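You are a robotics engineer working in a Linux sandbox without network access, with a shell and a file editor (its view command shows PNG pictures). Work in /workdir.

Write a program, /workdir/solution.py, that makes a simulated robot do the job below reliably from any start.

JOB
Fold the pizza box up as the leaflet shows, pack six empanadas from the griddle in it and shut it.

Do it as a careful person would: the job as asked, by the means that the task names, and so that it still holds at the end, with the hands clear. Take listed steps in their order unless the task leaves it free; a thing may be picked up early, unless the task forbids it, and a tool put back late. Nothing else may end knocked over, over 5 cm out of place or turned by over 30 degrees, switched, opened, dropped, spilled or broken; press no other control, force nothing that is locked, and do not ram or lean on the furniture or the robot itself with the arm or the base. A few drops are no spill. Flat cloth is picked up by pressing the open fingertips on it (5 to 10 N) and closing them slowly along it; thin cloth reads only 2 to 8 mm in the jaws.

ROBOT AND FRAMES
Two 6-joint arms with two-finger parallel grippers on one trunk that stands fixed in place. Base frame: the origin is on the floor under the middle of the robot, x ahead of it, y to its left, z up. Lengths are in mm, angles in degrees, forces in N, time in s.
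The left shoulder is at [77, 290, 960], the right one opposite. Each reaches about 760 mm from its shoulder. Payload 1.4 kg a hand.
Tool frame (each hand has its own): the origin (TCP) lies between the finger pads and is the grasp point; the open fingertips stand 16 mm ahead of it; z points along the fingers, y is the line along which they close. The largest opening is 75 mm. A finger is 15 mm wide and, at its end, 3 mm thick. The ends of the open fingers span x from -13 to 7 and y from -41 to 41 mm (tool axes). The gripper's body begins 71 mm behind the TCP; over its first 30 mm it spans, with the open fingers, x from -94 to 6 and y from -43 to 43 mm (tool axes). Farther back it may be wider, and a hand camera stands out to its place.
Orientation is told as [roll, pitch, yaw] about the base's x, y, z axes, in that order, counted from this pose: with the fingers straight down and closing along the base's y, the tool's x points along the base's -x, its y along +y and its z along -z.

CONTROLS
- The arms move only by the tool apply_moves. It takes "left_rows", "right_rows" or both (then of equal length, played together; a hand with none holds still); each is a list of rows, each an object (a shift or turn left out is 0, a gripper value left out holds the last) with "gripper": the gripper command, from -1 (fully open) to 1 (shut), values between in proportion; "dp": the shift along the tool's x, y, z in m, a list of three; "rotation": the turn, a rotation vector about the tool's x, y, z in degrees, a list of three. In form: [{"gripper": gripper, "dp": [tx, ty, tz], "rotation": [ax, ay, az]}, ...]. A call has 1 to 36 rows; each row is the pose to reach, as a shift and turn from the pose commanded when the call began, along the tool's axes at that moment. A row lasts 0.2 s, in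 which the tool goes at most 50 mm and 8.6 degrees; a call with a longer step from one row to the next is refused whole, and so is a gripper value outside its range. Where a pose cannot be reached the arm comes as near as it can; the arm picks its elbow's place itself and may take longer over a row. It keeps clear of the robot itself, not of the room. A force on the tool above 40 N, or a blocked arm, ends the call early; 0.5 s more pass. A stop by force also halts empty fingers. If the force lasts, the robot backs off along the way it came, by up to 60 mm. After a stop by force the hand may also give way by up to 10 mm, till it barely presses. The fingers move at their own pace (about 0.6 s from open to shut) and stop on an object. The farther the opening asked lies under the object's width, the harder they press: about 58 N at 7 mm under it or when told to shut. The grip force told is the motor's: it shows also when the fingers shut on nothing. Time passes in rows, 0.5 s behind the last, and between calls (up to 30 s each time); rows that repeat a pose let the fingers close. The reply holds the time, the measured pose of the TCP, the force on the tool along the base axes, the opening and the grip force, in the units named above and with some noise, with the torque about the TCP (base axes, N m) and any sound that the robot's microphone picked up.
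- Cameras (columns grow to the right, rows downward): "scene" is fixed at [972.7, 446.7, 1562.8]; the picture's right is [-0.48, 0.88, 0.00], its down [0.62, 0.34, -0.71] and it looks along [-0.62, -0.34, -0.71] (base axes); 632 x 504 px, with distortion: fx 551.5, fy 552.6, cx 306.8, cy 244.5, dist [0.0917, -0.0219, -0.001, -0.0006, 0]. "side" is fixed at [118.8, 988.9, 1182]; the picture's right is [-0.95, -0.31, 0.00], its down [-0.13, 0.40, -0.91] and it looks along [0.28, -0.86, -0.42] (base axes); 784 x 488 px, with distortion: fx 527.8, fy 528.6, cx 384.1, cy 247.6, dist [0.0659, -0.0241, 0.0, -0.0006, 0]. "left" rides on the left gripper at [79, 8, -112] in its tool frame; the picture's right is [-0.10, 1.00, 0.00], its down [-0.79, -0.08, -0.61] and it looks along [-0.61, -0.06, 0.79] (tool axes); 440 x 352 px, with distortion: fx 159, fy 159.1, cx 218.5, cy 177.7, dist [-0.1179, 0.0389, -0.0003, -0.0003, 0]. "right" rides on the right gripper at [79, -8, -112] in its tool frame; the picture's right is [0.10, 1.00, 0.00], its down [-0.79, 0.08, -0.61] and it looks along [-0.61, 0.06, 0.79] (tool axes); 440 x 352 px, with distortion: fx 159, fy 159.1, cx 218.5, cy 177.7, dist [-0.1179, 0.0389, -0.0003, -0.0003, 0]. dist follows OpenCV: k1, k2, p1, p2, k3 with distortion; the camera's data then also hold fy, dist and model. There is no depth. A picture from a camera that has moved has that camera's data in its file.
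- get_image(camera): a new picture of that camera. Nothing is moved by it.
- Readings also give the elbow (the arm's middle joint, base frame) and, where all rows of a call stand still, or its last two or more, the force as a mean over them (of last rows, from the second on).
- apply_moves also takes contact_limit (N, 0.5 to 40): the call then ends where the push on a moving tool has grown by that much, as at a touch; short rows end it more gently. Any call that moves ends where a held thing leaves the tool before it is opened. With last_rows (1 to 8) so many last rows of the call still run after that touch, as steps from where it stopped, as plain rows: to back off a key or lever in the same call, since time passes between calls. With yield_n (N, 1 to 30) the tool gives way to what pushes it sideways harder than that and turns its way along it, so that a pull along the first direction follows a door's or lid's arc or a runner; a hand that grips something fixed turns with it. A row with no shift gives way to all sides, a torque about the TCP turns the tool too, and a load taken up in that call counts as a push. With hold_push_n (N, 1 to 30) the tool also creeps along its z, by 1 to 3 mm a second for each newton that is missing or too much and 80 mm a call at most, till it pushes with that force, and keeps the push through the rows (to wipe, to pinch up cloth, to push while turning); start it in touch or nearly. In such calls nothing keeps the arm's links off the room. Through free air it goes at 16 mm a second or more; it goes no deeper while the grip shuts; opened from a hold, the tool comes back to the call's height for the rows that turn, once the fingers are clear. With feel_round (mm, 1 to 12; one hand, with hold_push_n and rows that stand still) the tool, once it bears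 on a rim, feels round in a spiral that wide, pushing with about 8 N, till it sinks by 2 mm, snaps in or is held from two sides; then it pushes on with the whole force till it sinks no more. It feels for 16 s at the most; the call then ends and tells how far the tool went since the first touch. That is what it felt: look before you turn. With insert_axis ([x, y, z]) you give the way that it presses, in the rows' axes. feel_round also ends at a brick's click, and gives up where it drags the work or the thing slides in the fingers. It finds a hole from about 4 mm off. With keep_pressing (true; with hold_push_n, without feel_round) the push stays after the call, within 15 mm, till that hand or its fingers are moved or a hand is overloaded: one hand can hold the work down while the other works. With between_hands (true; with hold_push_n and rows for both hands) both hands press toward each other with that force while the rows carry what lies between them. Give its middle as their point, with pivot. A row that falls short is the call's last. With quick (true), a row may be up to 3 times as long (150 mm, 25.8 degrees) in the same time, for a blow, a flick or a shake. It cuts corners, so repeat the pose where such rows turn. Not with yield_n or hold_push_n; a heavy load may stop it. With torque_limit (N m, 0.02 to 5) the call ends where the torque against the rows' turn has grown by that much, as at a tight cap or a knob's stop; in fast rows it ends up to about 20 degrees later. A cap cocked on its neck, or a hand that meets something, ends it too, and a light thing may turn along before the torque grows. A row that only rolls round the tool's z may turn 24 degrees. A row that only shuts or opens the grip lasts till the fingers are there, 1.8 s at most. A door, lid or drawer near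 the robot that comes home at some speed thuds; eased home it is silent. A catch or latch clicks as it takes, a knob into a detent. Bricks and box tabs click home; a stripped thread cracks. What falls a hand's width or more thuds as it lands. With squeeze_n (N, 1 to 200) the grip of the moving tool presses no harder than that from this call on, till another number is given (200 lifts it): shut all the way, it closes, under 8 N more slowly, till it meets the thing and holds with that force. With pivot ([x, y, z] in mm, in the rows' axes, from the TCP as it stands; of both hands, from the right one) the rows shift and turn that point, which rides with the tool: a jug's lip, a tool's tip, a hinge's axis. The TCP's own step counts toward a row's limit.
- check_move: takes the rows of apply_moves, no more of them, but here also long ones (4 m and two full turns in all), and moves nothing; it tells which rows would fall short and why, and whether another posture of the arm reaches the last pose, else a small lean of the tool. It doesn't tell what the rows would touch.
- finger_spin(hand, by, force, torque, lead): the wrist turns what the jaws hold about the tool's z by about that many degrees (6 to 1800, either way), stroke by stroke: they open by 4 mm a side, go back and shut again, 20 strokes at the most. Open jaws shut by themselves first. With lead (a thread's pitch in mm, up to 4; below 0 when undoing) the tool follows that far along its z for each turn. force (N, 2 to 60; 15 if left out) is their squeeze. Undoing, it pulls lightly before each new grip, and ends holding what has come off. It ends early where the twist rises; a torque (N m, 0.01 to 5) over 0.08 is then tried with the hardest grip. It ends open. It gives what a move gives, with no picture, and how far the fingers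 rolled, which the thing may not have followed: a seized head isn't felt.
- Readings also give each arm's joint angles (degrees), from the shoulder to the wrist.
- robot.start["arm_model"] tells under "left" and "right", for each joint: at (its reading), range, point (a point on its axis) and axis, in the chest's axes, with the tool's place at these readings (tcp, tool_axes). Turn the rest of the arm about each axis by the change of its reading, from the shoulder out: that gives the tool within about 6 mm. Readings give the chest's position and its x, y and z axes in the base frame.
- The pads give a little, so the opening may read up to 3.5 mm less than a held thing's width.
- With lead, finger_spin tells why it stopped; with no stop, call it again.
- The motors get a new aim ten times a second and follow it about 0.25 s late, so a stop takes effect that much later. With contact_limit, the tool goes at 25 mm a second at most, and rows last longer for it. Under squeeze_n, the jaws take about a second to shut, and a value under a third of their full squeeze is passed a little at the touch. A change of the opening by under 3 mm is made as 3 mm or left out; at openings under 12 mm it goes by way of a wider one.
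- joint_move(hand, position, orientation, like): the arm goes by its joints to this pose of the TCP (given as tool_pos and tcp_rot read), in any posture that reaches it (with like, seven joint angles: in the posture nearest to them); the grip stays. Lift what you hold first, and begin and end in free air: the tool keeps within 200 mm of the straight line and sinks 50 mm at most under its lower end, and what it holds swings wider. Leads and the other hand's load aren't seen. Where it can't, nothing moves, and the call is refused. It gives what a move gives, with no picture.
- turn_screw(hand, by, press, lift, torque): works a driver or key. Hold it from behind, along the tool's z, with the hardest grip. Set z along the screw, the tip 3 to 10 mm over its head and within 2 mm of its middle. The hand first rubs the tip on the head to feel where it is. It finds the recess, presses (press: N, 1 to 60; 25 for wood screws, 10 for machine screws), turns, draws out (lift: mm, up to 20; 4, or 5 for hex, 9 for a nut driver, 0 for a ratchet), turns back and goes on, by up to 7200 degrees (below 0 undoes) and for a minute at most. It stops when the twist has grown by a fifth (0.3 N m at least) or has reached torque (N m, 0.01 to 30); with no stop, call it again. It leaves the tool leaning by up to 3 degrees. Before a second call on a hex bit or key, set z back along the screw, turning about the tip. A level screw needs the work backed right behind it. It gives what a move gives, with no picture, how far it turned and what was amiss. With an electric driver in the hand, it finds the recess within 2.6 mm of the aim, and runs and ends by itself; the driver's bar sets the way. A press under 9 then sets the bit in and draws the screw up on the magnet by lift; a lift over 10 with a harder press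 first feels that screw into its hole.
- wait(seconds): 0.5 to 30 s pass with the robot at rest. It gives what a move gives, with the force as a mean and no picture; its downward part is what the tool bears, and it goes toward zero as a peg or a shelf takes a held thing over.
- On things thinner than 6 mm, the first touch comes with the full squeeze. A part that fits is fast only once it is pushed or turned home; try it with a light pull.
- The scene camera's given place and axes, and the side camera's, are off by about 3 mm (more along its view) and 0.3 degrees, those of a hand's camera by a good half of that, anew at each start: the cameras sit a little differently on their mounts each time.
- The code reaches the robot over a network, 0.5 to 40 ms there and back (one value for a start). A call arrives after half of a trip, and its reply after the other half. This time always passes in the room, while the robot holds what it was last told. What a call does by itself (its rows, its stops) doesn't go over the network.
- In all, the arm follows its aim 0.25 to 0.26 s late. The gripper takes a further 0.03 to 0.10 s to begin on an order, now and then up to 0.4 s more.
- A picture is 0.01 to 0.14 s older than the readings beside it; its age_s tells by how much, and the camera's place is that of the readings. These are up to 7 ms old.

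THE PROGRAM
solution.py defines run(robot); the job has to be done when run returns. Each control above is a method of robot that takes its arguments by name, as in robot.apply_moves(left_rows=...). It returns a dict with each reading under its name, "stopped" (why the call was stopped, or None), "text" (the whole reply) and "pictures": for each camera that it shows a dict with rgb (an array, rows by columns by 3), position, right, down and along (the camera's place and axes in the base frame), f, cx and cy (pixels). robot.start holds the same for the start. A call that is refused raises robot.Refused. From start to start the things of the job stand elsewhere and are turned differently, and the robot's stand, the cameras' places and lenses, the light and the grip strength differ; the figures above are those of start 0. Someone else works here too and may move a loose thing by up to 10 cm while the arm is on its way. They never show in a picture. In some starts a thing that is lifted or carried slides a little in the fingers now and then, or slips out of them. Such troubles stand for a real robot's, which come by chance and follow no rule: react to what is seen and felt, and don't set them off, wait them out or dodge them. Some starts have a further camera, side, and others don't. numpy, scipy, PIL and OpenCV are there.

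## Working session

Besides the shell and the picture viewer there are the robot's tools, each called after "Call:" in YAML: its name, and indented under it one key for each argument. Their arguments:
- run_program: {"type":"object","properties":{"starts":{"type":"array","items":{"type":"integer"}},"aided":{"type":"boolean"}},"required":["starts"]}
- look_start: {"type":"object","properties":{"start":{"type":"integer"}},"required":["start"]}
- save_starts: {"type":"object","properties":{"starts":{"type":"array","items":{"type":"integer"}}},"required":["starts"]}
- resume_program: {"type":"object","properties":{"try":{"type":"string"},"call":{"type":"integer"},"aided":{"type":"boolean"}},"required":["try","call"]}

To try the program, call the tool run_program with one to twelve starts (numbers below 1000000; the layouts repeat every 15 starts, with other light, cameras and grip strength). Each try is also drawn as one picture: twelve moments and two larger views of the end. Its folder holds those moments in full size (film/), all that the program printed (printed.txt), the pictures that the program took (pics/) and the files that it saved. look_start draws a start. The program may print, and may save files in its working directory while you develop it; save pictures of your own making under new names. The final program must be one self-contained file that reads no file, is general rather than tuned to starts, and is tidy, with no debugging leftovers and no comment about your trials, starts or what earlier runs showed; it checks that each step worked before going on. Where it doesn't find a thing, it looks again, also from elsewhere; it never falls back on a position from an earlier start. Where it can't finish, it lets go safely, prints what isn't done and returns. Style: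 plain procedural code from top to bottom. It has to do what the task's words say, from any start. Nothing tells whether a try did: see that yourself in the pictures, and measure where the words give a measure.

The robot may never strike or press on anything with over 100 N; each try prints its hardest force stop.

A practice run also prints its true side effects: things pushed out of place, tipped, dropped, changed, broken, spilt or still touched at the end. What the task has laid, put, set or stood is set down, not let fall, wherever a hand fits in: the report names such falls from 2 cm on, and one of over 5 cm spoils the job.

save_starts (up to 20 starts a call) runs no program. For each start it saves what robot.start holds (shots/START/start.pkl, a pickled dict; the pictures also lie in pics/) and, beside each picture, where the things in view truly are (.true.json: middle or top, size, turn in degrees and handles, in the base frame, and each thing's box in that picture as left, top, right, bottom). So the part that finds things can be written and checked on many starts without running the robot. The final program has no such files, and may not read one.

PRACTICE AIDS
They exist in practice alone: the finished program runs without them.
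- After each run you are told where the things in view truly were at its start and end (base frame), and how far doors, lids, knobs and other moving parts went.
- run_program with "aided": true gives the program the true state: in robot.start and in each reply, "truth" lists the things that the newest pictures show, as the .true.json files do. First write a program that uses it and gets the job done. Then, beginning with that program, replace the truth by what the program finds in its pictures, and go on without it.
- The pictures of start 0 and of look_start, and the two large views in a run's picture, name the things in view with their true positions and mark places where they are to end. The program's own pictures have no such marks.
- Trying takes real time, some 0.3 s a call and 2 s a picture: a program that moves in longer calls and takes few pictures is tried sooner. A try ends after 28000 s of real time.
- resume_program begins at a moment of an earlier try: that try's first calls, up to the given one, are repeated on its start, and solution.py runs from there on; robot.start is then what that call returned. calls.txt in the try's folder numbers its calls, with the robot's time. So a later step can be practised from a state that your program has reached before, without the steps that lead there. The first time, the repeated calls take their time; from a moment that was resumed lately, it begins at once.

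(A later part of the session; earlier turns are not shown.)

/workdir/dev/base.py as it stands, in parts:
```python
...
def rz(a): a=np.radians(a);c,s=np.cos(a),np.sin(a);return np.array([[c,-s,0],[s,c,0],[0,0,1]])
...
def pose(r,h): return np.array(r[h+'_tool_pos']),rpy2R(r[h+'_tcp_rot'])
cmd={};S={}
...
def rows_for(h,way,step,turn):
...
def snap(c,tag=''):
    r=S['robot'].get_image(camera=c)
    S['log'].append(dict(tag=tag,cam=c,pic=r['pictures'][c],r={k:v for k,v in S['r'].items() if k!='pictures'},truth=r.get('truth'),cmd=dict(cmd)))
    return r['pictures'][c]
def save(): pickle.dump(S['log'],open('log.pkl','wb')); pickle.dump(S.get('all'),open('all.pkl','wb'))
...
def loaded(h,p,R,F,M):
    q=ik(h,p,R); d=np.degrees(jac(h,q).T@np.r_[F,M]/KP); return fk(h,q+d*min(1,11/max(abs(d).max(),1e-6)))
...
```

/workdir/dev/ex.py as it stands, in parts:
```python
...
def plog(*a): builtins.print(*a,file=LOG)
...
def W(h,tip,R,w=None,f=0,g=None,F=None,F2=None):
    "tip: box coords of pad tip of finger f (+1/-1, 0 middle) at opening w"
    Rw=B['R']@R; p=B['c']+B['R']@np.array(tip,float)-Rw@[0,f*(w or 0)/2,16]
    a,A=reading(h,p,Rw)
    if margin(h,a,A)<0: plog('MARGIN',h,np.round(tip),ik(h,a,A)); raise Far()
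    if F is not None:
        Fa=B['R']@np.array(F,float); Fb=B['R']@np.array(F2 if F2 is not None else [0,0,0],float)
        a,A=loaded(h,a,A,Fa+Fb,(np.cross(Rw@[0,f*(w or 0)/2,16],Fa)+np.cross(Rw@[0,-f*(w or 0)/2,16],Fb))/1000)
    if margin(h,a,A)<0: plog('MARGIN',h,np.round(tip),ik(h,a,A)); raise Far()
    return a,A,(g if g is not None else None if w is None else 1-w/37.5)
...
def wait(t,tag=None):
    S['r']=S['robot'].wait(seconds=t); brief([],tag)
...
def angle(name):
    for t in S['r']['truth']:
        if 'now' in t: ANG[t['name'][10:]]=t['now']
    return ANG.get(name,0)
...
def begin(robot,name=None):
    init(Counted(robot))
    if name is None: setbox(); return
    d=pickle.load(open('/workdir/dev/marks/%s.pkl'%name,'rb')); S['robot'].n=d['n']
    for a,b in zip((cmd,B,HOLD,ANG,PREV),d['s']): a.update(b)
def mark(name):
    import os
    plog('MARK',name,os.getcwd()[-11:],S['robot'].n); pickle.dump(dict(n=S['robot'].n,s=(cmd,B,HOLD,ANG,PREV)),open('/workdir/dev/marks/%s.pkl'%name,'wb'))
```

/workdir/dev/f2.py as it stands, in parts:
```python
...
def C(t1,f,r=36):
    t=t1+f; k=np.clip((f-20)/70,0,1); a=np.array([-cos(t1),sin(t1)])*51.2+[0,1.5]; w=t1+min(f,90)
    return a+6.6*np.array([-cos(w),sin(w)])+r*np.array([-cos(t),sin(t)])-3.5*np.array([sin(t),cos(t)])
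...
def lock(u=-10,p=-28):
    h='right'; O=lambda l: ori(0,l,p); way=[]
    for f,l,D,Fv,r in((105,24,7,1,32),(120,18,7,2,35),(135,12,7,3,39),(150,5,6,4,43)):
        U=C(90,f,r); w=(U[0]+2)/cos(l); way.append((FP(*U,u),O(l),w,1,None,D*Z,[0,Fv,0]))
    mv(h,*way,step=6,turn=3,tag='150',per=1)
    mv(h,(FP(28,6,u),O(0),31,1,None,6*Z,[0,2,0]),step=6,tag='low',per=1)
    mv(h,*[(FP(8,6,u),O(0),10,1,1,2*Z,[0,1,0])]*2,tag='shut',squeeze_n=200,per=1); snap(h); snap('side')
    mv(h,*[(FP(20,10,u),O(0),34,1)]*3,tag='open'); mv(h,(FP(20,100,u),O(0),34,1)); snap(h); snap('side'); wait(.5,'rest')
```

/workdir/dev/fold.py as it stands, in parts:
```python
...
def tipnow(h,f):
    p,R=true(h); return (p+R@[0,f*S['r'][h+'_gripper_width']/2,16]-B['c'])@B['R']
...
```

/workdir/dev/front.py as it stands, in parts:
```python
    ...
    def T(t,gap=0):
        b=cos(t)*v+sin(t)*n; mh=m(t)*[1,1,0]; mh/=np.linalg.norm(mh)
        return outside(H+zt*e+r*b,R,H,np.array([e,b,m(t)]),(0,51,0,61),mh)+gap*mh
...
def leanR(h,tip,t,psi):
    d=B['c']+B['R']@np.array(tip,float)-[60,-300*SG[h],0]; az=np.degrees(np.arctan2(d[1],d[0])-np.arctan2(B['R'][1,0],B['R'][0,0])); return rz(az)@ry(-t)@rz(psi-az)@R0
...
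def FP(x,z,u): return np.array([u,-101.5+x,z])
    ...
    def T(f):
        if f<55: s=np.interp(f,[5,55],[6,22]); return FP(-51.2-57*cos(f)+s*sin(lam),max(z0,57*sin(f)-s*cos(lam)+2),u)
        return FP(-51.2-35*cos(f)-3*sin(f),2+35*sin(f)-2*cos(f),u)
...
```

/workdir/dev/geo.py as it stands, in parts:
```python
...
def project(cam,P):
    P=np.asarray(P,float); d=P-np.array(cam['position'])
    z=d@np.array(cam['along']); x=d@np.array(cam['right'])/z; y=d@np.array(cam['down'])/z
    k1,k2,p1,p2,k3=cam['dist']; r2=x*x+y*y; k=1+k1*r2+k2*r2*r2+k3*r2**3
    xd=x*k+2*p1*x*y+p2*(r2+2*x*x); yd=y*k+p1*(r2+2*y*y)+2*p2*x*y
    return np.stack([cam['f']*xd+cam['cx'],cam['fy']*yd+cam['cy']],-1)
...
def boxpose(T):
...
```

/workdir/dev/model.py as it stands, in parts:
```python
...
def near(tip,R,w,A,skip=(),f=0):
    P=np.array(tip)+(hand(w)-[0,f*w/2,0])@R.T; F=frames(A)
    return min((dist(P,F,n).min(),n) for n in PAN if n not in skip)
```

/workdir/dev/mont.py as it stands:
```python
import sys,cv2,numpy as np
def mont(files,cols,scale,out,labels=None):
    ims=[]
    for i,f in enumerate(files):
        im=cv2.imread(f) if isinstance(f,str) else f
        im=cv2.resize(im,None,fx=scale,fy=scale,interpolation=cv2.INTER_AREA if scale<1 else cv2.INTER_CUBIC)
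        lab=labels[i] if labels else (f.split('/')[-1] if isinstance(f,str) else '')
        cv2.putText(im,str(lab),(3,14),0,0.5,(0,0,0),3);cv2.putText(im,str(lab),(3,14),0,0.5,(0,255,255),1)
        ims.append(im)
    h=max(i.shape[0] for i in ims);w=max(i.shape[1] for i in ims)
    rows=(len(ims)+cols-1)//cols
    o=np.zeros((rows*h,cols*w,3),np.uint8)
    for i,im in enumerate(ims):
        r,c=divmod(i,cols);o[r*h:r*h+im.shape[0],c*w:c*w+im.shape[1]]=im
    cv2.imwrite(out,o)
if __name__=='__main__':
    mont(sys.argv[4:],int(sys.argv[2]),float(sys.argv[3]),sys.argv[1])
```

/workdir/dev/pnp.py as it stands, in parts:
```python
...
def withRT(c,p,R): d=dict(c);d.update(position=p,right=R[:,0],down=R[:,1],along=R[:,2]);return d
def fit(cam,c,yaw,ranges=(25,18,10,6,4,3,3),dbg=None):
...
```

Call:
resume_program:
  try: "056_start6"
  call: 168
  aided: true

```text
start 6: the program ran to its end; ended at 313 s after 17 calls; force stops 0; side effects: wj box right side is still touched; picture: runs/058_start6/film.png
truly, at the start (base frame, mm): pizza box middle [408.0, 156.0, 741.0], turned 8.0 degrees; empanada middle [358.0, -203.0, 757.0], turned -6.0 degrees; pizza box inside top [408.0, 158.0, 743.0], turned 8.0 degrees; empanada middle [460.0, -205.0, 757.0], turned 5.0 degrees; empanada middle [359.0, -125.0, 757.0], turned 3.0 degrees; empanada middle [563.0, -207.0, 757.0], turned -3.0 degrees; empanada middle [462.0, -127.0, 757.0], turned -4.0 degrees; empanada middle [565.0, -129.0, 757.0], turned 4.0 degrees; pizza box left side middle [283.0, 138.0, 741.0], turned to 0.0 degrees (shut 90.0, open 0.0); pizza box left front ear middle [301.0, 12.0, 741.0], turned to -0.0 degrees (shut 90.0, open 0.0); pizza box front wall middle [427.0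, 30.0, 741.0], turned to -0.0 degrees (shut 90.0, open 0.0); pizza box wall top middle [431.0, 2.0, 741.0], turned to -0.0 degrees (shut 90.0, open 0.0); pizza box inner wall middle [435.0, -27.0, 741.0], turned to 0.0 degrees (shut 90.0, open 0.0); pizza box left back ear middle [265.0, 263.0, 741.0], turned to 0.0 degrees (shut 90.0, open 0.0); pizza box back wall middle [390.0, 282.0, 741.0], turned to -0.0 degrees (shut 90.0, open 0.0); griddle middle [461.0, -168.0, 745.0], turned -91.0 degrees
truly, at the end (base frame, mm): pizza box middle [394.0, 211.0, 742.0], turned 6.0 degrees; empanada middle [358.0, -203.0, 757.0], turned -6.0 degrees; pizza box inside top [394.0, 213.0, 743.0], turned 6.0 degrees; empanada middle [460.0, -205.0, 757.0], turned 5.0 degrees; empanada middle [359.0, -125.0, 757.0], turned 3.0 degrees; empanada middle [563.0, -207.0, 757.0], turned -3.0 degrees; empanada middle [462.0, -127.0, 757.0], turned -4.0 degrees; empanada middle [565.0, -129.0, 757.0], turned 4.0 degrees; pizza box inner wall middle [405.0, 101.0, 804.0], turned to 31.4 degrees (shut 90.0, open 0.0); pizza box right back ear middle [457.0, 324.0, 767.0], turned to 73.8 degrees (shut 90.0, open 0.0); pizza box right side middle [495.0, 221.0, 767.0], turned to 90.6 degrees (shut 90.0, open 0.0); pizza box wall top middle [407.0, 80.0, 785.0], turned to 57.4 degrees (shut 90.0, open 0.0); pizza box front wall middle [406.0, 95.0, 762.0], turned to 51.9 degrees (shut 90.0, open 0.0); pizza box left front ear middle [328.0, 104.0, 771.0], turned to 86.5 degrees (shut 90.0, open 0.0); pizza box right front ear middle [475.0, 120.0, 767.0], turned to 87.8 degrees (shut 90.0, open 0.0); pizza box back wall middle [381.0, 338.0, 742.0], turned to 0.0 degrees (shut 90.0,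 open 0.0)
truly, parts that move: pizza box left side turns from 90 (shut) to 0 (open) degrees: 0 at the start, 0 to 90.3 on the way, 82.1 at the end; pizza box left front ear turns from 90 (shut) to 0 (open) degrees: -0 at the start, -0 to 93.8 on the way, 86.5 at the end; pizza box front wall turns from 90 (shut) to 0 (open) degrees: -0 at the start, -0 to 90.5 on the way, 51.9 at the end; pizza box wall top turns from 90 (shut) to 0 (open) degrees: -0 at the start, -0 to 98.3 on the way, 57.4 at the end; pizza box inner wall turns from 90 (shut) to 0 (open) degrees: 0 at the start, 0 to 60.1 on the way, 31.4 at the end; pizza box left back ear turns from 90 (shut) to 0 (open) degrees: 0 at the start, 0 to 0 on the way, 0 at the end; pizza box back wall turns from 90 (shut) to 0 (open) degrees: -0 at the start, -0.1 to -0 on the way, 0 at the end; pizza box right back ear turns from 90 (shut) to 0 (open) degrees: 73.8 at the start, 73.8 to 73.8 on the way, 73.8 at the end
```

```bash
cd /workdir; ./lg 80 300
```

```text
/workdir/runs/058_start6/
150: r [  -9 -103   28][ -9 -65  39] F[0 0 0] w39/2.9 box=393,207,742/6/0 WT=98 IW=24 RS=91 LFE=91 stopped in row 1 (right hand): the held thing left the tool; the commanded pose is now the measured one
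low: r [  -9 -103   29][ -9 -73  36] F[0 0 0] w30/5.1 box=393,208,742/5/0 IW=37 LFE=90 stopped in row 1 (right hand): the held thing left the tool; the commanded pose is now the measured one
shut: r [ -7 -96  30][ -7 -78  31] F[ 5  8 -9] w18/51.3 GAP33 box=396,214,741/6/0 IW=60
open: r [  -4 -102   31][ -4 -68  33] F[ 3  3 -6] w34/0.3 GAP32 box=396,214,742/6/0 WT=94 IW=46 FW=88
rest: GAP35 box=394,211,742/6/0 IW=31 WT=57 FW=52 LFE=86 LS=82
MARK locked /058_start6 185
```

```bash
cd /workdir; cat >> dev/base.py <<'E'
import re
def play(ways,step=30,turn=7,quiet=False,per=36,kappa=.7,**kw):
    seq={h:rows_for(h,w,step,turn) for h,w in ways.items()}
    n=max(len(s) for s in seq.values())
    for s in seq.values(): s+= [s[-1]]*(n-len(s))
    k=0; tries=0
    while k<n:
        arg={}; m=min(per,n-k); lead=0
        for h,s in seq.items(): lead=max(lead,len(rows_for(h,s[k:k+1],45,8)))
        m=min(m,37-lead)
        for h,s in seq.items():
            p0,Ra=cmd[h]; rows=[]; p1,R1,g1=s[k]; rv=Rot.from_matrix(Ra.T@R1).as_rotvec()
            for p,R,g in [(p0+(p1-p0)*i/lead,Ra@Rot.from_rotvec(rv*i/lead).as_matrix(),g1) for i in range(1,lead)]+s[k:k+m]:
                row=dict(dp=(Ra.T@(p-p0)/1000).tolist(),rotation=Rot.from_matrix(Ra.T@R).as_rotvec(degrees=True).tolist())
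                if g is not None: row['gripper']=float(g)
                rows.append(row)
            arg[h+'_rows']=rows; cmd[h]=s[k+m-1][:2]
        r=S['r']=S['robot'].apply_moves(**arg,**kw)
        if r['stopped'] and 'left the tool' in r['stopped'] and tries<8 and S.get('goon',1):
            tries+=1; j=max(0,int(re.search(r'row (\d+)',r['stopped']).group(1))-lead); print('   (left the tool, row %d)'%(k+j))
            for h in cmd:
                if h not in seq: seq[h]=[(*cmd[h],None)]*n
                F=FF.get(h) if h in ways else None; cmd[h]=pose(r,h) if F is None else loaded(h,*pose(r,h),kappa*F[0],kappa*F[1])
            k+=j; continue
        if r['stopped'] or 'out of reach' in r['text']:
            for h in (cmd if r['stopped'] else seq): cmd[h]=pose(r,h)
            break
        k+=m
    S.setdefault('all',[]).append((dict(cmd),{k:v for k,v in r.items() if k not in('pictures',)}))
    return r
FF={}
E
python3 - <<'E'
s=open('dev/ex.py').read()
s=s.replace("    if F is not None:\n        Fa=","    FF[h]=None\n    if F is not None:\n        Fa=").replace("        a,A=loaded(h,a,A,Fa+Fb,(np.cross(Rw@[0,f*(w or 0)/2,16],Fa)+np.cross(Rw@[0,-f*(w or 0)/2,16],Fb))/1000)","        FF[h]=(Fa+Fb,(np.cross(Rw@[0,f*(w or 0)/2,16],Fa)+np.cross(Rw@[0,-f*(w or 0)/2,16],Fb))/1000); a,A=loaded(h,a,A,*FF[h])")
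open('dev/ex.py','w').write(s)
s=open('dev/f2.py').read()
s=s.replace(",per=1","").replace("2*Z,[0,1,0])]*2","2*Z,[0,1,0])]*6")
open('dev/f2.py','w').write(s)
E
./dry
```

```text
dry end: rest: 
```

Call:
resume_program:
  try: "056_start6"
  call: 168
  aided: true

```text
start 6: the program ran to its end; ended at 310 s after 11 calls; force stops 0; side effects: wj box right side is still touched; picture: runs/059_start6/film.png
truly, at the start (base frame, mm): pizza box middle [408.0, 156.0, 741.0], turned 8.0 degrees; empanada middle [358.0, -203.0, 757.0], turned -6.0 degrees; pizza box inside top [408.0, 158.0, 743.0], turned 8.0 degrees; empanada middle [460.0, -205.0, 757.0], turned 5.0 degrees; empanada middle [359.0, -125.0, 757.0], turned 3.0 degrees; empanada middle [563.0, -207.0, 757.0], turned -3.0 degrees; empanada middle [462.0, -127.0, 757.0], turned -4.0 degrees; empanada middle [565.0, -129.0, 757.0], turned 4.0 degrees; pizza box left side middle [283.0, 138.0, 741.0], turned to 0.0 degrees (shut 90.0, open 0.0); pizza box left front ear middle [301.0, 12.0, 741.0], turned to -0.0 degrees (shut 90.0, open 0.0); pizza box front wall middle [427.0, 30.0, 741.0], turned to -0.0 degrees (shut 90.0, open 0.0); pizza box wall top middle [431.0, 2.0, 741.0], turned to -0.0 degrees (shut 90.0, open 0.0); pizza box inner wall middle [435.0, -27.0, 741.0], turned to 0.0 degrees (shut 90.0, open 0.0); pizza box left back ear middle [265.0, 263.0, 741.0], turned to 0.0 degrees (shut 90.0, open 0.0); pizza box back wall middle [390.0, 282.0, 741.0], turned to -0.0 degrees (shut 90.0, open 0.0); griddle middle [461.0, -168.0, 745.0], turned -91.0 degrees
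truly, at the end (base frame, mm): pizza box middle [393.0, 208.0, 741.0], turned 6.0 degrees; empanada middle [358.0, -203.0, 757.0], turned -6.0 degrees; pizza box inside top [393.0, 209.0, 743.0], turned 6.0 degrees; empanada middle [460.0, -205.0, 757.0], turned 5.0 degrees; empanada middle [359.0, -125.0, 757.0], turned 3.0 degrees; empanada middle [563.0, -207.0, 757.0], turned -3.0 degrees; empanada middle [462.0, -127.0, 757.0], turned -4.0 degrees; empanada middle [565.0, -129.0, 757.0], turned 4.0 degrees; pizza box right back ear middle [455.0, 321.0, 766.0], turned to 73.8 degrees (shut 90.0, open 0.0); pizza box right side middle [493.0, 218.0, 767.0], turned to 91.2 degrees (shut 90.0, open 0.0); pizza box inner wall middle [404.0, 98.0, 802.0], turned to 39.3 degrees (shut 90.0, open 0.0); pizza box wall top middle [406.0, 76.0, 785.0], turned to 56.2 degrees (shut 90.0, open 0.0); pizza box front wall middle [405.0, 91.0, 762.0], turned to 51.9 degrees (shut 90.0, open 0.0); pizza box left front ear middle [327.0, 100.0, 771.0], turned to 86.5 degrees (shut 90.0, open 0.0); pizza box right front ear middle [474.0, 116.0, 766.0], turned to 88.3 degrees (shut 90.0, open 0.0); pizza box back wall middle [380.0, 334.0, 742.0], turned to 0.0 degrees (shut 90.0, open 0.0)
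truly, parts that move: pizza box left side turns from 90 (shut) to 0 (open) degrees: 0 at the start, 0 to 90.3 on the way, 82.1 at the end; pizza box left front ear turns from 90 (shut) to 0 (open) degrees: -0 at the start, -0 to 93.8 on the way, 86.5 at the end; pizza box front wall turns from 90 (shut) to 0 (open) degrees: -0 at the start, -0 to 90.5 on the way, 51.9 at the end; pizza box wall top turns from 90 (shut) to 0 (open) degrees: -0 at the start, -0 to 98.1 on the way, 56.2 at the end; pizza box inner wall turns from 90 (shut) to 0 (open) degrees: 0 at the start, 0 to 80.3 on the way, 39.3 at the end; pizza box left back ear turns from 90 (shut) to 0 (open) degrees: 0 at the start, 0 to 0 on the way, 0 at the end; pizza box back wall turns from 90 (shut) to 0 (open) degrees: -0 at the start, -0 to -0 on the way, 0 at the end; pizza box right back ear turns from 90 (shut) to 0 (open) degrees: 73.8 at the start, 73.8 to 73.8 on the way, 73.8 at the end
```

```bash
cd /workdir; ./lg 80 300
```

```text
/workdir/runs/059_start6/
150: r [ -11 -101   24][-11 -68  28] F[ 7 12 -9] w34/3.0 GAP30 IW=41 WT=98 RS=91 LFE=92
   (left the tool, row 1)
low: r [  -9 -102   22][ -9 -72  22] F[  5   8 -11] w30/3.1 GAP22 IW=50 LFE=90
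shut: r [  -7 -102   23][ -7 -84  23] F[-4 -5 -8] w18/52.0 GAP25 IW=80 WT=83 LS=89
open: r [  -3 -107   25][ -3 -72  26] F[-3 -4 -4] w34/0.9 GAP24 IW=62 FW=88 LFE=89
rest: GAP40 box=393,208,741/6/0 IW=39 WT=56 FW=52 LFE=86 LS=82
MARK locked /059_start6 179
```

```bash
cd /workdir; cat > dev/t.py <<'E'
import sys,os; os.chdir('/workdir/dev/out'); sys.path.insert(0,'/workdir/dev')
from f2 import *
A=dict(RS=90,LS=90,RBE=85,LBE=85,RFE=90,LFE=90,FW=90,WT=95,IW=55)
for p in(-28,-20):
  for z in(22,6):
    for u in(-10,20): print(p,z,u,M.near([u,-88,z],ori(0,0,p),30,A,skip=('IW','FW','WT','B','LFE','RFE')))
E
python3 dev/t.py; ls runs/059_start6/pics | tail -5; python3 dev/mont.py dev/out/a.png 2 1 $(ls runs/059_start6/pics/*.png | tail -4 | head -2)
```

```text
-28 22 -10 (np.float64(36.23340546761998), 'LS')
-28 22 20 (np.float64(21.804299858458897), 'LS')
-28 6 -10 (np.float64(20.780220579313838), 'LS')
-28 6 20 (np.float64(9.216863744983087), 'LS')
-20 22 -10 (np.float64(44.839486467607614), 'LS')
-20 22 20 (np.float64(34.73617840662789), 'LS')
-20 6 -10 (np.float64(30.746855112356698), 'LS')
-20 6 20 (np.float64(19.5492665801007), 'LS')
216_side.png
219_right.json
219_right.png
220_side.json
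220_side.png
```

View /workdir/dev/out/a.png

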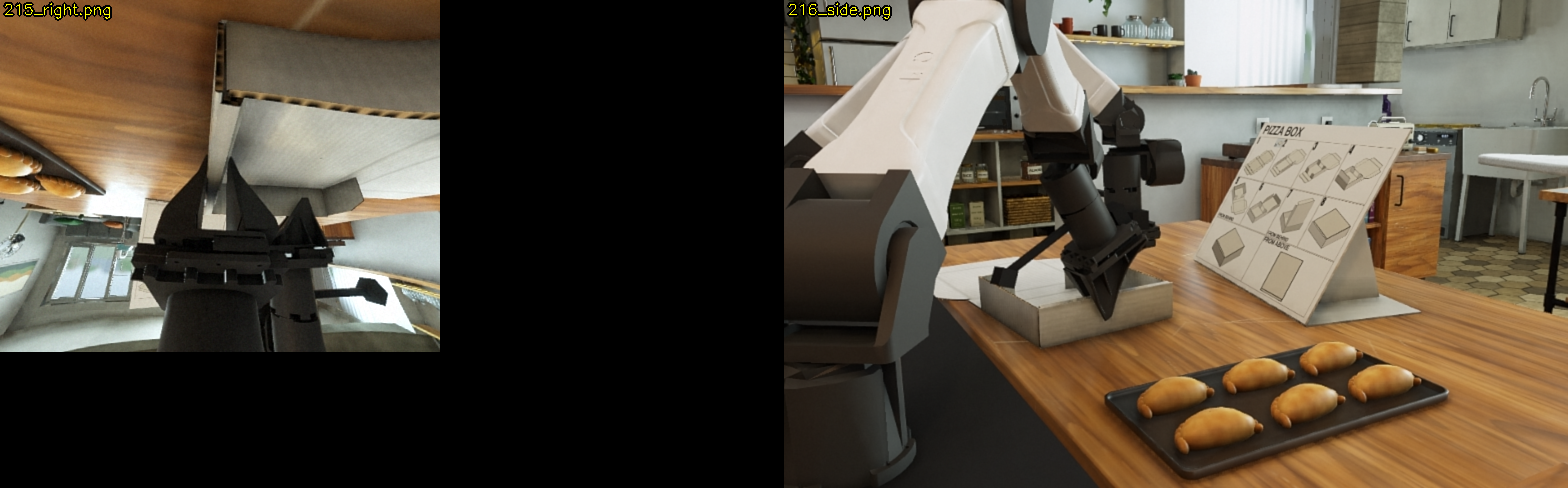

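```bash
cd /workdir; cat >> dev/f2.py <<'E'
def lock(u=-10,p=-28):
    h='right'; O=lambda l: ori(0,l,p)
    def way(f,l,D,Fv,r):
        U=C(90,f,r); w=(U[0]+2)/cos(l); return (FP(*U,u),O(l),w,1,None,D*Z,[0,Fv,0])
    mv(h,way(100,15,7,2,38),way(110,0,8,4,42),step=6,turn=4,tag='110')
    mv(h,way(122,-3,10,5,43),way(135,-3,12,5,44),step=6,tag='135')
    for D in(13,17,21):
        mv(h,(FP(29,6,u),O(-3),32,1,None,D*Z,[0,5,0]),step=6,tag='low')
        if tipnow(h,1)[2]<10: break
    mv(h,(FP(29,6,u),O(-3),32,1,None,3*Z,[0,5,0]),*[(FP(8,6,u),O(0),10,1,1,0*Z,[0,3,0])]*6,tag='shut',squeeze_n=200,step=8); snap(h); snap('side')
    mv(h,*[(FP(20,10,u),O(0),34,1)]*3,tag='open'); mv(h,(FP(20,100,u),O(0),34,1)); snap(h); snap('side'); wait(.5,'rest')
E
./dry
```

```text
gap 16 shelf 77 [array([455., 271., 722.]), array([385., 132., 798.])]
gap 11 shelf 84 [array([455., 271., 722.]), array([385., 130., 782.])]
gap 16 shelf 84 [array([455., 271., 722.]), array([385., 124., 763.])]
gap 25 shelf 84 [array([455., 271., 722.]), array([387., 113., 762.])]
dry end: rest: 
```

Call:
resume_program:
  try: "056_start6"
  call: 168
  aided: true

```text
start 6: the program ran to its end; ended at 316 s after 13 calls; force stops 0; side effects: wj box right side is still touched; picture: runs/060_start6/film.png
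truly, at the start (base frame, mm): pizza box middle [408.0, 156.0, 741.0], turned 8.0 degrees; empanada middle [358.0, -203.0, 757.0], turned -6.0 degrees; pizza box inside top [408.0, 158.0, 743.0], turned 8.0 degrees; empanada middle [460.0, -205.0, 757.0], turned 5.0 degrees; empanada middle [359.0, -125.0, 757.0], turned 3.0 degrees; empanada middle [563.0, -207.0, 757.0], turned -3.0 degrees; empanada middle [462.0, -127.0, 757.0], turned -4.0 degrees; empanada middle [565.0, -129.0, 757.0], turned 4.0 degrees; pizza box left side middle [283.0, 138.0, 741.0], turned to 0.0 degrees (shut 90.0, open 0.0); pizza box left front ear middle [301.0, 12.0, 741.0], turned to -0.0 degrees (shut 90.0, open 0.0); pizza box front wall middle [427.0, 30.0, 741.0], turned to -0.0 degrees (shut 90.0, open 0.0); pizza box wall top middle [431.0, 2.0, 741.0], turned to -0.0 degrees (shut 90.0, open 0.0); pizza box inner wall middle [435.0, -27.0, 741.0], turned to 0.0 degrees (shut 90.0, open 0.0); pizza box left back ear middle [265.0, 263.0, 741.0], turned to 0.0 degrees (shut 90.0, open 0.0); pizza box back wall middle [390.0, 282.0, 741.0], turned to -0.0 degrees (shut 90.0, open 0.0); griddle middle [461.0, -168.0, 745.0], turned -91.0 degrees
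truly, at the end (base frame, mm): pizza box middle [393.0, 209.0, 741.0], turned 6.0 degrees; empanada middle [358.0, -203.0, 757.0], turned -6.0 degrees; pizza box inside top [393.0, 210.0, 743.0], turned 6.0 degrees; empanada middle [460.0, -205.0, 757.0], turned 5.0 degrees; empanada middle [359.0, -125.0, 757.0], turned 3.0 degrees; empanada middle [563.0, -207.0, 757.0], turned -3.0 degrees; empanada middle [462.0, -127.0, 757.0], turned -4.0 degrees; empanada middle [565.0, -129.0, 757.0], turned 4.0 degrees; pizza box right back ear middle [456.0, 322.0, 767.0], turned to 73.8 degrees (shut 90.0, open 0.0); pizza box right side middle [494.0, 219.0, 767.0], turned to 90.8 degrees (shut 90.0, open 0.0); pizza box wall top middle [403.0, 111.0, 794.0], turned to 69.7 degrees (shut 90.0, open 0.0); pizza box inner wall middle [403.0, 115.0, 770.0], turned to 108.5 degrees (shut 90.0, open 0.0); pizza box front wall middle [403.0, 108.0, 767.0], turned to 89.8 degrees (shut 90.0, open 0.0); pizza box back wall middle [381.0, 335.0, 742.0], turned to 0.0 degrees (shut 90.0, open 0.0); pizza box left front ear middle [330.0, 104.0, 768.0], turned to 89.6 degrees (shut 90.0, open 0.0); pizza box left side middle [291.0, 199.0, 767.0], turned to 88.3 degrees (shut 90.0, open 0.0)
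truly, parts that move: pizza box left side turns from 90 (shut) to 0 (open) degrees: 0 at the start, 0 to 90.5 on the way, 88.3 at the end; pizza box left front ear turns from 90 (shut) to 0 (open) degrees: -0 at the start, -0 to 93.8 on the way, 89.6 at the end; pizza box front wall turns from 90 (shut) to 0 (open) degrees: -0 at the start, -0 to 90.5 on the way, 89.8 at the end; pizza box wall top turns from 90 (shut) to 0 (open) degrees: -0 at the start, -0 to 98.3 on the way, 69.7 at the end; pizza box inner wall turns from 90 (shut) to 0 (open) degrees: 0 at the start, 0 to 109.7 on the way, 108.5 at the end; pizza box left back ear turns from 90 (shut) to 0 (open) degrees: 0 at the start, 0 to 0 on the way, 0 at the end; pizza box back wall turns from 90 (shut) to 0 (open) degrees: -0 at the start, -0 to 0.1 on the way, 0 at the end; pizza box right back ear turns from 90 (shut) to 0 (open) degrees: 73.8 at the start, 73.8 to 73.8 on the way, 73.8 at the end
```

```bash
cd /workdir; ./lg 80 300
```

```text
/workdir/runs/060_start6/
110: r [ -13 -101   31][-13 -53  32] F[ 4 10 -5] w48/0.6 GAP25 IW=23 WT=98 RS=91 LFE=92
   (left the tool, row 5)
135: r [ -12 -103   26][-12 -62  24] F[  5  12 -11] w41/1.6 GAP19 IW=38 LFE=90
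low: r [ -11 -102   18][-11 -71  17] F[  8  15 -16] w31/2.5 GAP18 IW=53
low: r [ -13 -103    7][-13 -72   6] F[  5  11 -17] w31/2.0 GAP15 IW=56
shut: r [  -9 -101   13][ -8 -93  13] F[-4 -2 -2] w8/57.2 GAP23 box=393,209,743/6/1 IW=110 WT=70 LS=88
open: r [   7 -116   41][  8 -81  41] F[ 7 10 -7] w34/0.0 GAP34 box=393,209,741/6/0 IW=109
rest: IW=108
MARK locked /060_start6 181
```

```bash
cd /workdir
cat > solution.py <<'E'
import sys; sys.path.insert(0,'/workdir/dev')
from f2 import *
def run(robot):
    begin(robot,'locked'); h='right'; R=ori(0,0,-28)
    try:
        mv(h,(FP(10,100,-10),R,0)); cmd[h]=pose(S['r'],h)
        R=leanR(h,[-10,-98,55],25,80)
        mv(h,(FP(3,80,-10),R,0)); mv(h,(FP(3,58,-10),R,0),step=8,tag='on')
        for F in(4,8,14,20,26): mv(h,(FP(3,56,-10),R,0,0,None,F*Z),step=8,tag='F%d'%F)
        mv(h,(FP(3,58,-10),R,0),(FP(3,110,-10),R,0),step=12,tag='off'); snap(h); snap('side'); mark('clicked')
    except Far: pass
    save()
E
./dry
```

```text
dry end: off: r [-10 -98 110] F[0 0 0] w0/0.0 GAP39 
```

Call:
resume_program:
  try: "060_start6"
  call: 181
  aided: true

```text
start 6: the program ran to its end; ended at 333 s after 11 calls; force stops 0; side effects: wj box right side is still touched; picture: runs/061_start6/film.png
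truly, at the start (base frame, mm): pizza box middle [408.0, 156.0, 741.0], turned 8.0 degrees; empanada middle [358.0, -203.0, 757.0], turned -6.0 degrees; pizza box inside top [408.0, 158.0, 743.0], turned 8.0 degrees; empanada middle [460.0, -205.0, 757.0], turned 5.0 degrees; empanada middle [359.0, -125.0, 757.0], turned 3.0 degrees; empanada middle [563.0, -207.0, 757.0], turned -3.0 degrees; empanada middle [462.0, -127.0, 757.0], turned -4.0 degrees; empanada middle [565.0, -129.0, 757.0], turned 4.0 degrees; pizza box left side middle [283.0, 138.0, 741.0], turned to 0.0 degrees (shut 90.0, open 0.0); pizza box left front ear middle [301.0, 12.0, 741.0], turned to -0.0 degrees (shut 90.0, open 0.0); pizza box front wall middle [427.0, 30.0, 741.0], turned to -0.0 degrees (shut 90.0, open 0.0); pizza box wall top middle [431.0, 2.0, 741.0], turned to -0.0 degrees (shut 90.0, open 0.0); pizza box inner wall middle [435.0, -27.0, 741.0], turned to 0.0 degrees (shut 90.0, open 0.0); pizza box left back ear middle [265.0, 263.0, 741.0], turned to 0.0 degrees (shut 90.0, open 0.0); pizza box back wall middle [390.0, 282.0, 741.0], turned to -0.0 degrees (shut 90.0, open 0.0); griddle middle [461.0, -168.0, 745.0], turned -91.0 degrees
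truly, at the end (base frame, mm): pizza box middle [393.0, 209.0, 741.0], turned 6.0 degrees; empanada middle [358.0, -203.0, 757.0], turned -6.0 degrees; pizza box inside top [393.0, 210.0, 743.0], turned 6.0 degrees; empanada middle [460.0, -205.0, 757.0], turned 5.0 degrees; empanada middle [359.0, -125.0, 757.0], turned 3.0 degrees; empanada middle [563.0, -207.0, 757.0], turned -3.0 degrees; empanada middle [462.0, -127.0, 757.0], turned -4.0 degrees; empanada middle [565.0, -129.0, 757.0], turned 4.0 degrees; pizza box right back ear middle [456.0, 322.0, 767.0], turned to 73.8 degrees (shut 90.0, open 0.0); pizza box wall top middle [403.0, 111.0, 794.0], turned to 70.1 degrees (shut 90.0, open 0.0); pizza box right side middle [494.0, 219.0, 767.0], turned to 90.8 degrees (shut 90.0, open 0.0); pizza box inner wall middle [403.0, 115.0, 770.0], turned to 106.9 degrees (shut 90.0, open 0.0); pizza box front wall middle [404.0, 107.0, 767.0], turned to 89.7 degrees (shut 90.0, open 0.0); pizza box left front ear middle [331.0, 103.0, 768.0], turned to 89.6 degrees (shut 90.0, open 0.0); pizza box back wall middle [381.0, 335.0, 742.0], turned to 0.0 degrees (shut 90.0, open 0.0); pizza box left side middle [292.0, 198.0, 767.0], turned to 88.3 degrees (shut 90.0, open 0.0)
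truly, parts that move: pizza box left side turns from 90 (shut) to 0 (open) degrees: 0 at the start, 0 to 90.5 on the way, 88.3 at the end; pizza box left front ear turns from 90 (shut) to 0 (open) degrees: -0 at the start, -0 to 93.8 on the way, 89.6 at the end; pizza box front wall turns from 90 (shut) to 0 (open) degrees: -0 at the start, -0 to 90.5 on the way, 89.7 at the end; pizza box wall top turns from 90 (shut) to 0 (open) degrees: -0 at the start, -0 to 98.3 on the way, 70.1 at the end; pizza box inner wall turns from 90 (shut) to 0 (open) degrees: 0 at the start, 0 to 109.7 on the way, 106.9 at the end; pizza box left back ear turns from 90 (shut) to 0 (open) degrees: 0 at the start, 0 to 78.5 on the way, 78.5 at the end; pizza box back wall turns from 90 (shut) to 0 (open) degrees: -0 at the start, -0 to 0.1 on the way, 0 at the end; pizza box right back ear turns from 90 (shut) to 0 (open) degrees: 73.8 at the start, 73.8 to 73.8 on the way, 73.8 at the end
```

```bash
cd /workdir; ./lg 80 300; cat runs/060_start6/printed.txt | tail -3
```

```text
/workdir/runs/061_start6/
on: r [-12 -98  59] F[2 1 0] w0/40.0 GAP30 
F4: r [-13 -98  58] F[-4 -5 -6] w0/40.0 GAP30 
F8: r [-13 -98  57] F[ 0 -1 -9] w0/38.9 GAP31 
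F14: r [-15 -98  55] F[ -1  -2 -15] w0/40.1 GAP31 IW=107
F20: r [ -17 -100   53] F[  3   1 -20] w0/39.5 GAP34 
F26: r [ -19 -101   51] F[ -4  -6 -24] w0/40.1 GAP35 
off: r [ -14 -100  100] F[2 1 3] w0/39.9 GAP30 
MARK clicked /061_start6 192
```

```bash
cd /workdir; cat > solution.py <<'E'
import sys; sys.path.insert(0,'/workdir/dev')
from f2 import *
def show(t):
    angle(''); plog(t,'FW %.1f WT %.1f IW %.1f'%tuple(ANG[k] for k in('front wall','wall top','inner wall')),S['r']['right_gripper_width'],S['r']['right_grasp_force'],[l for l in S['r']['text'].split('\n') if 'sound' in l or 'click' in l or 'hear' in l])
def run(robot):
    begin(robot,'locked'); h='right'; R=ori(0,0,-28); u=-10
    try:
        mv(h,(FP(10,100,-10),R,30)); cmd[h]=pose(S['r'],h)
        mv(h,(FP(4,70,u),R,30)); mv(h,(FP(4,9,u),R,30),step=12,tag='in'); show('in')
        for sq in(12,25,200,30,20,12,7):
            mv(h,*[(FP(3.3,9,u),R,8,0,1)]*6,squeeze_n=sq); show(sq)
        mv(h,*[(FP(3.3,9,u),R,30)]*3,tag='open'); show('open'); mv(h,(FP(3.3,100,u),R,30)); snap(h); snap('side'); mark('clicked')
    except Far: pass
    save()
E
./dry
```

```text
dry end: open FW 89.8 WT 69.7 IW 108.5 30.0 0 []
```

Call:
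resume_program:
  try: "060_start6"
  call: 181
  aided: true

```text
start 6: the program ran to its end; ended at 337 s after 14 calls; force stops 0; side effects: wj box right side is still touched; picture: runs/062_start6/film.png
truly, at the start (base frame, mm): pizza box middle [408.0, 156.0, 741.0], turned 8.0 degrees; empanada middle [358.0, -203.0, 757.0], turned -6.0 degrees; pizza box inside top [408.0, 158.0, 743.0], turned 8.0 degrees; empanada middle [460.0, -205.0, 757.0], turned 5.0 degrees; empanada middle [359.0, -125.0, 757.0], turned 3.0 degrees; empanada middle [563.0, -207.0, 757.0], turned -3.0 degrees; empanada middle [462.0, -127.0, 757.0], turned -4.0 degrees; empanada middle [565.0, -129.0, 757.0], turned 4.0 degrees; pizza box left side middle [283.0, 138.0, 741.0], turned to 0.0 degrees (shut 90.0, open 0.0); pizza box left front ear middle [301.0, 12.0, 741.0], turned to -0.0 degrees (shut 90.0, open 0.0); pizza box front wall middle [427.0, 30.0, 741.0], turned to -0.0 degrees (shut 90.0, open 0.0); pizza box wall top middle [431.0, 2.0, 741.0], turned to -0.0 degrees (shut 90.0, open 0.0); pizza box inner wall middle [435.0, -27.0, 741.0], turned to 0.0 degrees (shut 90.0, open 0.0); pizza box left back ear middle [265.0, 263.0, 741.0], turned to 0.0 degrees (shut 90.0, open 0.0); pizza box back wall middle [390.0, 282.0, 741.0], turned to -0.0 degrees (shut 90.0, open 0.0); griddle middle [461.0, -168.0, 745.0], turned -91.0 degrees
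truly, at the end (base frame, mm): pizza box middle [393.0, 209.0, 741.0], turned 6.0 degrees; empanada middle [358.0, -203.0, 757.0], turned -6.0 degrees; pizza box inside top [393.0, 210.0, 743.0], turned 6.0 degrees; empanada middle [460.0, -205.0, 757.0], turned 5.0 degrees; empanada middle [359.0, -125.0, 757.0], turned 3.0 degrees; empanada middle [563.0, -207.0, 757.0], turned -3.0 degrees; empanada middle [462.0, -127.0, 757.0], turned -4.0 degrees; empanada middle [565.0, -129.0, 757.0], turned 4.0 degrees; pizza box wall top middle [403.0, 111.0, 794.0], turned to 69.7 degrees (shut 90.0, open 0.0); pizza box right back ear middle [456.0, 322.0, 767.0], turned to 73.8 degrees (shut 90.0, open 0.0); pizza box right side middle [494.0, 219.0, 767.0], turned to 90.9 degrees (shut 90.0, open 0.0); pizza box inner wall middle [403.0, 115.0, 770.0], turned to 108.6 degrees (shut 90.0, open 0.0); pizza box front wall middle [404.0, 107.0, 767.0], turned to 89.8 degrees (shut 90.0, open 0.0); pizza box left front ear middle [331.0, 103.0, 768.0], turned to 89.6 degrees (shut 90.0, open 0.0); pizza box back wall middle [381.0, 335.0, 742.0], turned to 0.0 degrees (shut 90.0, open 0.0); pizza box left side middle [292.0, 198.0, 767.0], turned to 88.3 degrees (shut 90.0, open 0.0)
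truly, parts that move: pizza box left side turns from 90 (shut) to 0 (open) degrees: 0 at the start, 0 to 88.4 on the way, 88.3 at the end; pizza box left front ear turns from 90 (shut) to 0 (open) degrees: -0 at the start, -0 to 89.6 on the way, 89.6 at the end; pizza box front wall turns from 90 (shut) to 0 (open) degrees: -0 at the start, -0 to 90 on the way, 89.8 at the end; pizza box wall top turns from 90 (shut) to 0 (open) degrees: -0 at the start, -0 to 70.2 on the way, 69.7 at the end; pizza box inner wall turns from 90 (shut) to 0 (open) degrees: 0 at the start, 0 to 109.9 on the way, 108.6 at the end; pizza box left back ear turns from 90 (shut) to 0 (open) degrees: 0 at the start, 0 to 78.5 on the way, 78.5 at the end; pizza box back wall turns from 90 (shut) to 0 (open) degrees: -0 at the start, -0 to -0 on the way, 0 at the end; pizza box right back ear turns from 90 (shut) to 0 (open) degrees: 73.8 at the start, 73.8 to 73.8 on the way, 73.8 at the end
```

```bash
cd /workdir; ./lg 80 300
```

```text
/workdir/runs/062_start6/
in: r [ -10 -112   11][-10 -82  11] F[-6 -9 -1] w30/0.1 GAP22 
in FW 89.8 WT 69.8 IW 108.2 30.4 0.1 []
12 FW 89.9 WT 69.5 IW 109.0 10.3 8.9 []
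25 FW 90.0 WT 70.2 IW 109.9 8.8 23.8 []
200 FW 90.0 WT 70.2 IW 109.9 8.8 24.4 []
30 FW 90.0 WT 70.2 IW 109.9 8.6 40.7 []
20 FW 90.0 WT 70.2 IW 109.9 8.6 41.0 []
12 FW 90.0 WT 70.2 IW 109.9 8.6 40.1 []
7 FW 90.0 WT 70.2 IW 109.9 8.6 40.4 []
open: r [ -10 -113    9][-10 -83   9] F[-1 -1  0] w30/0.1 GAP23 IW=109
open FW 89.8 WT 69.7 IW 108.7 29.5 0.1 []
MARK clicked /062_start6 195
```

```bash
cd /workdir; ls runs/003_start6/ runs/062_start6/pics | head -30; cat > dev/t.py <<'E'
import sys,os; sys.path.insert(0,'/workdir/dev')
from pnp import *
L=pickle.load(open('/workdir/runs/003_start6/log.pkl','rb')); c,yaw=boxpose([t for l in L for t in l['truth']]); out=[]
Rb=rz(np.degrees(yaw)); best=[]
for l in L:
    if l['tag']!='cal': continue
    P=Rb@[0,-120,0]+[c[0],c[1],743]; a=project(l['pic'],P); d=np.linalg.norm(P-l['pic']['position'])
    if 60<a[0]<380 and 30<a[1]<230: best.append((d,len(best),l))
for d,_,l in sorted(best)[:3]:
    p,R,*_=fit(l['pic'],c,yaw); cam=withRT(l['pic'],p,R)
    u,v=np.meshgrid(np.arange(-110,110,.25),np.arange(-80,-110,-.25)); u2,v2=np.meshgrid(np.arange(-110,110,.25),np.arange(-195,-220,-.25)); u=np.r_[u,u2];v=np.r_[v,v2]
    px=project(cam,np.stack([u,v,0*u],-1)@Rb.T+[c[0],c[1],743]).astype(np.float32)
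    im=cv2.remap(l['pic']['rgb'][...,::-1],px[...,0],px[...,1],cv2.INTER_CUBIC); out.append(im)
    for s in(-1,1):
        m=(abs(u[0]-s*56)<12); pr=im[:120][:,m].mean((1,2)); k=pr.argmin(); half=(pr[:20].mean()+pr[k])/2; w=np.where(pr<half)[0]; print(d.round(),s,'slot v',v[w[0],0],v[w[-1],0],'min',pr[k].round(),pr[:20].mean().round())
cv2.imwrite('/workdir/dev/out/a.png',np.vstack(out))
E
python3 dev/t.py
```

```text
runs/003_start6/:
cal.pkl
calls.txt
film
film.png
log.pkl
pics
printed.txt
solution.py

runs/062_start6/pics:
240_right.json
240_right.png
241_side.json
241_side.png
179.0 -1 slot v -92.0 -96.25 min 64.0 229.0
179.0 1 slot v -92.5 -96.75 min 69.0 229.0Traceback (most recent call last):
  File "/workdir/dev/t.py", line 15, in <module>
    m=(abs(u[0]-s*56)<12); pr=im[:120][:,m].mean((1,2)); k=pr.argmin(); half=(pr[:20].mean()+pr[k])/2; w=np.where(pr<half)[0]; print(d.round(),s,'slot v',v[w[0],0],v[w[-1],0],'min',pr[k].round(),pr[:20].mean().round())
                                                                                                                                                            ~^^^
IndexError: index 0 is out of bounds for axis 0 with size 0
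```

View /workdir/dev/out/a.png

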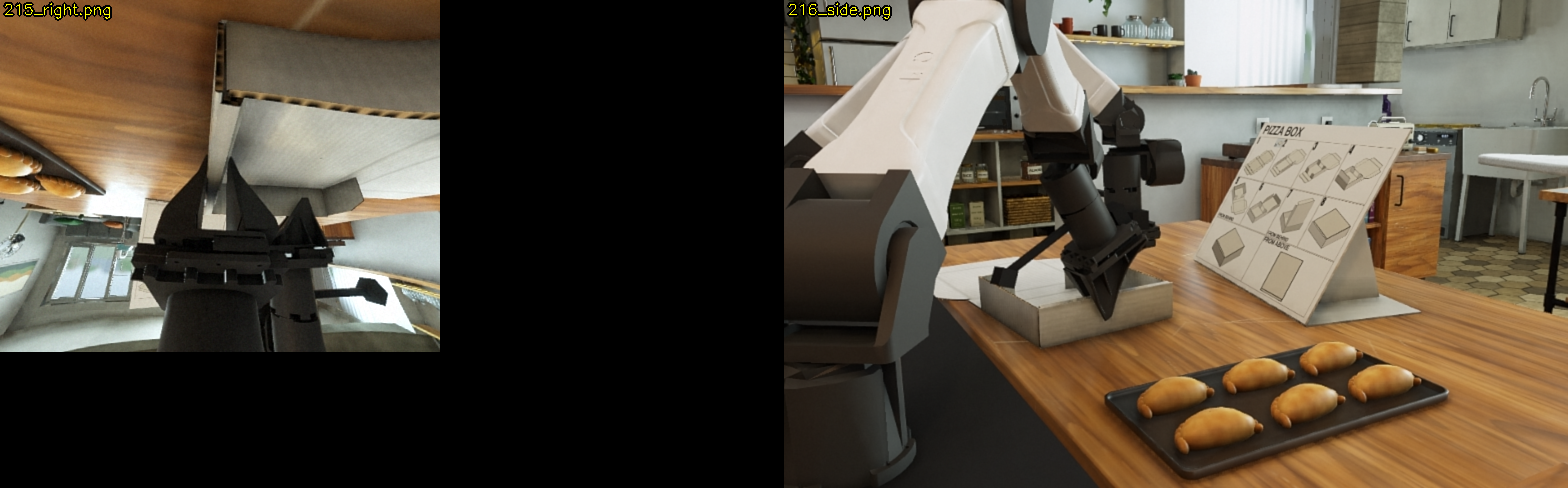

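```bash
cd /workdir
cat > solution.py <<'E'
import sys; sys.path.insert(0,'/workdir/dev')
from f2 import *
def show(t):
    angle(''); plog(t,'FW %.1f WT %.1f IW %.1f'%tuple(ANG[k] for k in('front wall','wall top','inner wall')),S['r']['right_gripper_width'],S['r']['right_grasp_force'],[l for l in S['r']['text'].split('\n') if 'sound' in l or 'click' in l or 'hear' in l])
def run(robot):
    begin(robot,'locked'); h='right'; R=ori(0,8,-30); u=-60
    try:
        mv(h,(FP(10,100,-10),R,30)); cmd[h]=pose(S['r'],h)
        P=np.array([101.5,60,20]); RL=ori(-90); mv('left',(P,RL,3,0,1),*[(P,RL,40)]*3,(P+[0,0,90],RL,40))
        mv(h,(FP(4,80,u),R,30)); mv(h,(FP(4,11,u),R,30),step=12,tag='in'); show('in')
        RL=rx(-20)@ori(-90)@rz(0); RL=rx(-22)@ori(70)
        mv('left',([60,0,120],ori(0),0),(FP(4,85,70),RL,0)); mv('left',(FP(4,58,70),RL,0),(FP(4,56,70),RL,0,0,None,14*Z),step=8,tag='L on'); snap('left'); show('L')
        for sq in(7,10,13,16,19,22,26,32):
            mv(h,*[(FP(3.3,11,u),R,8,0,1)]*6,squeeze_n=sq); show(sq)
        mv(h,*[(FP(3.3,11,u),R,30)]*3,tag='open'); show('open')
        for i in range(3): wait(3); show('w')
        mv(h,(FP(3.3,100,u),R,30)); mv('left',(FP(4,58,70),RL,0),(FP(4,100,70),RL,0)); snap('left'); snap('side'); mark('clicked')
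    except Far: pass
    save()
E
./dry
```

```text
dry end: w FW 89.8 WT 69.7 IW 108.5 30.0 0 []
```

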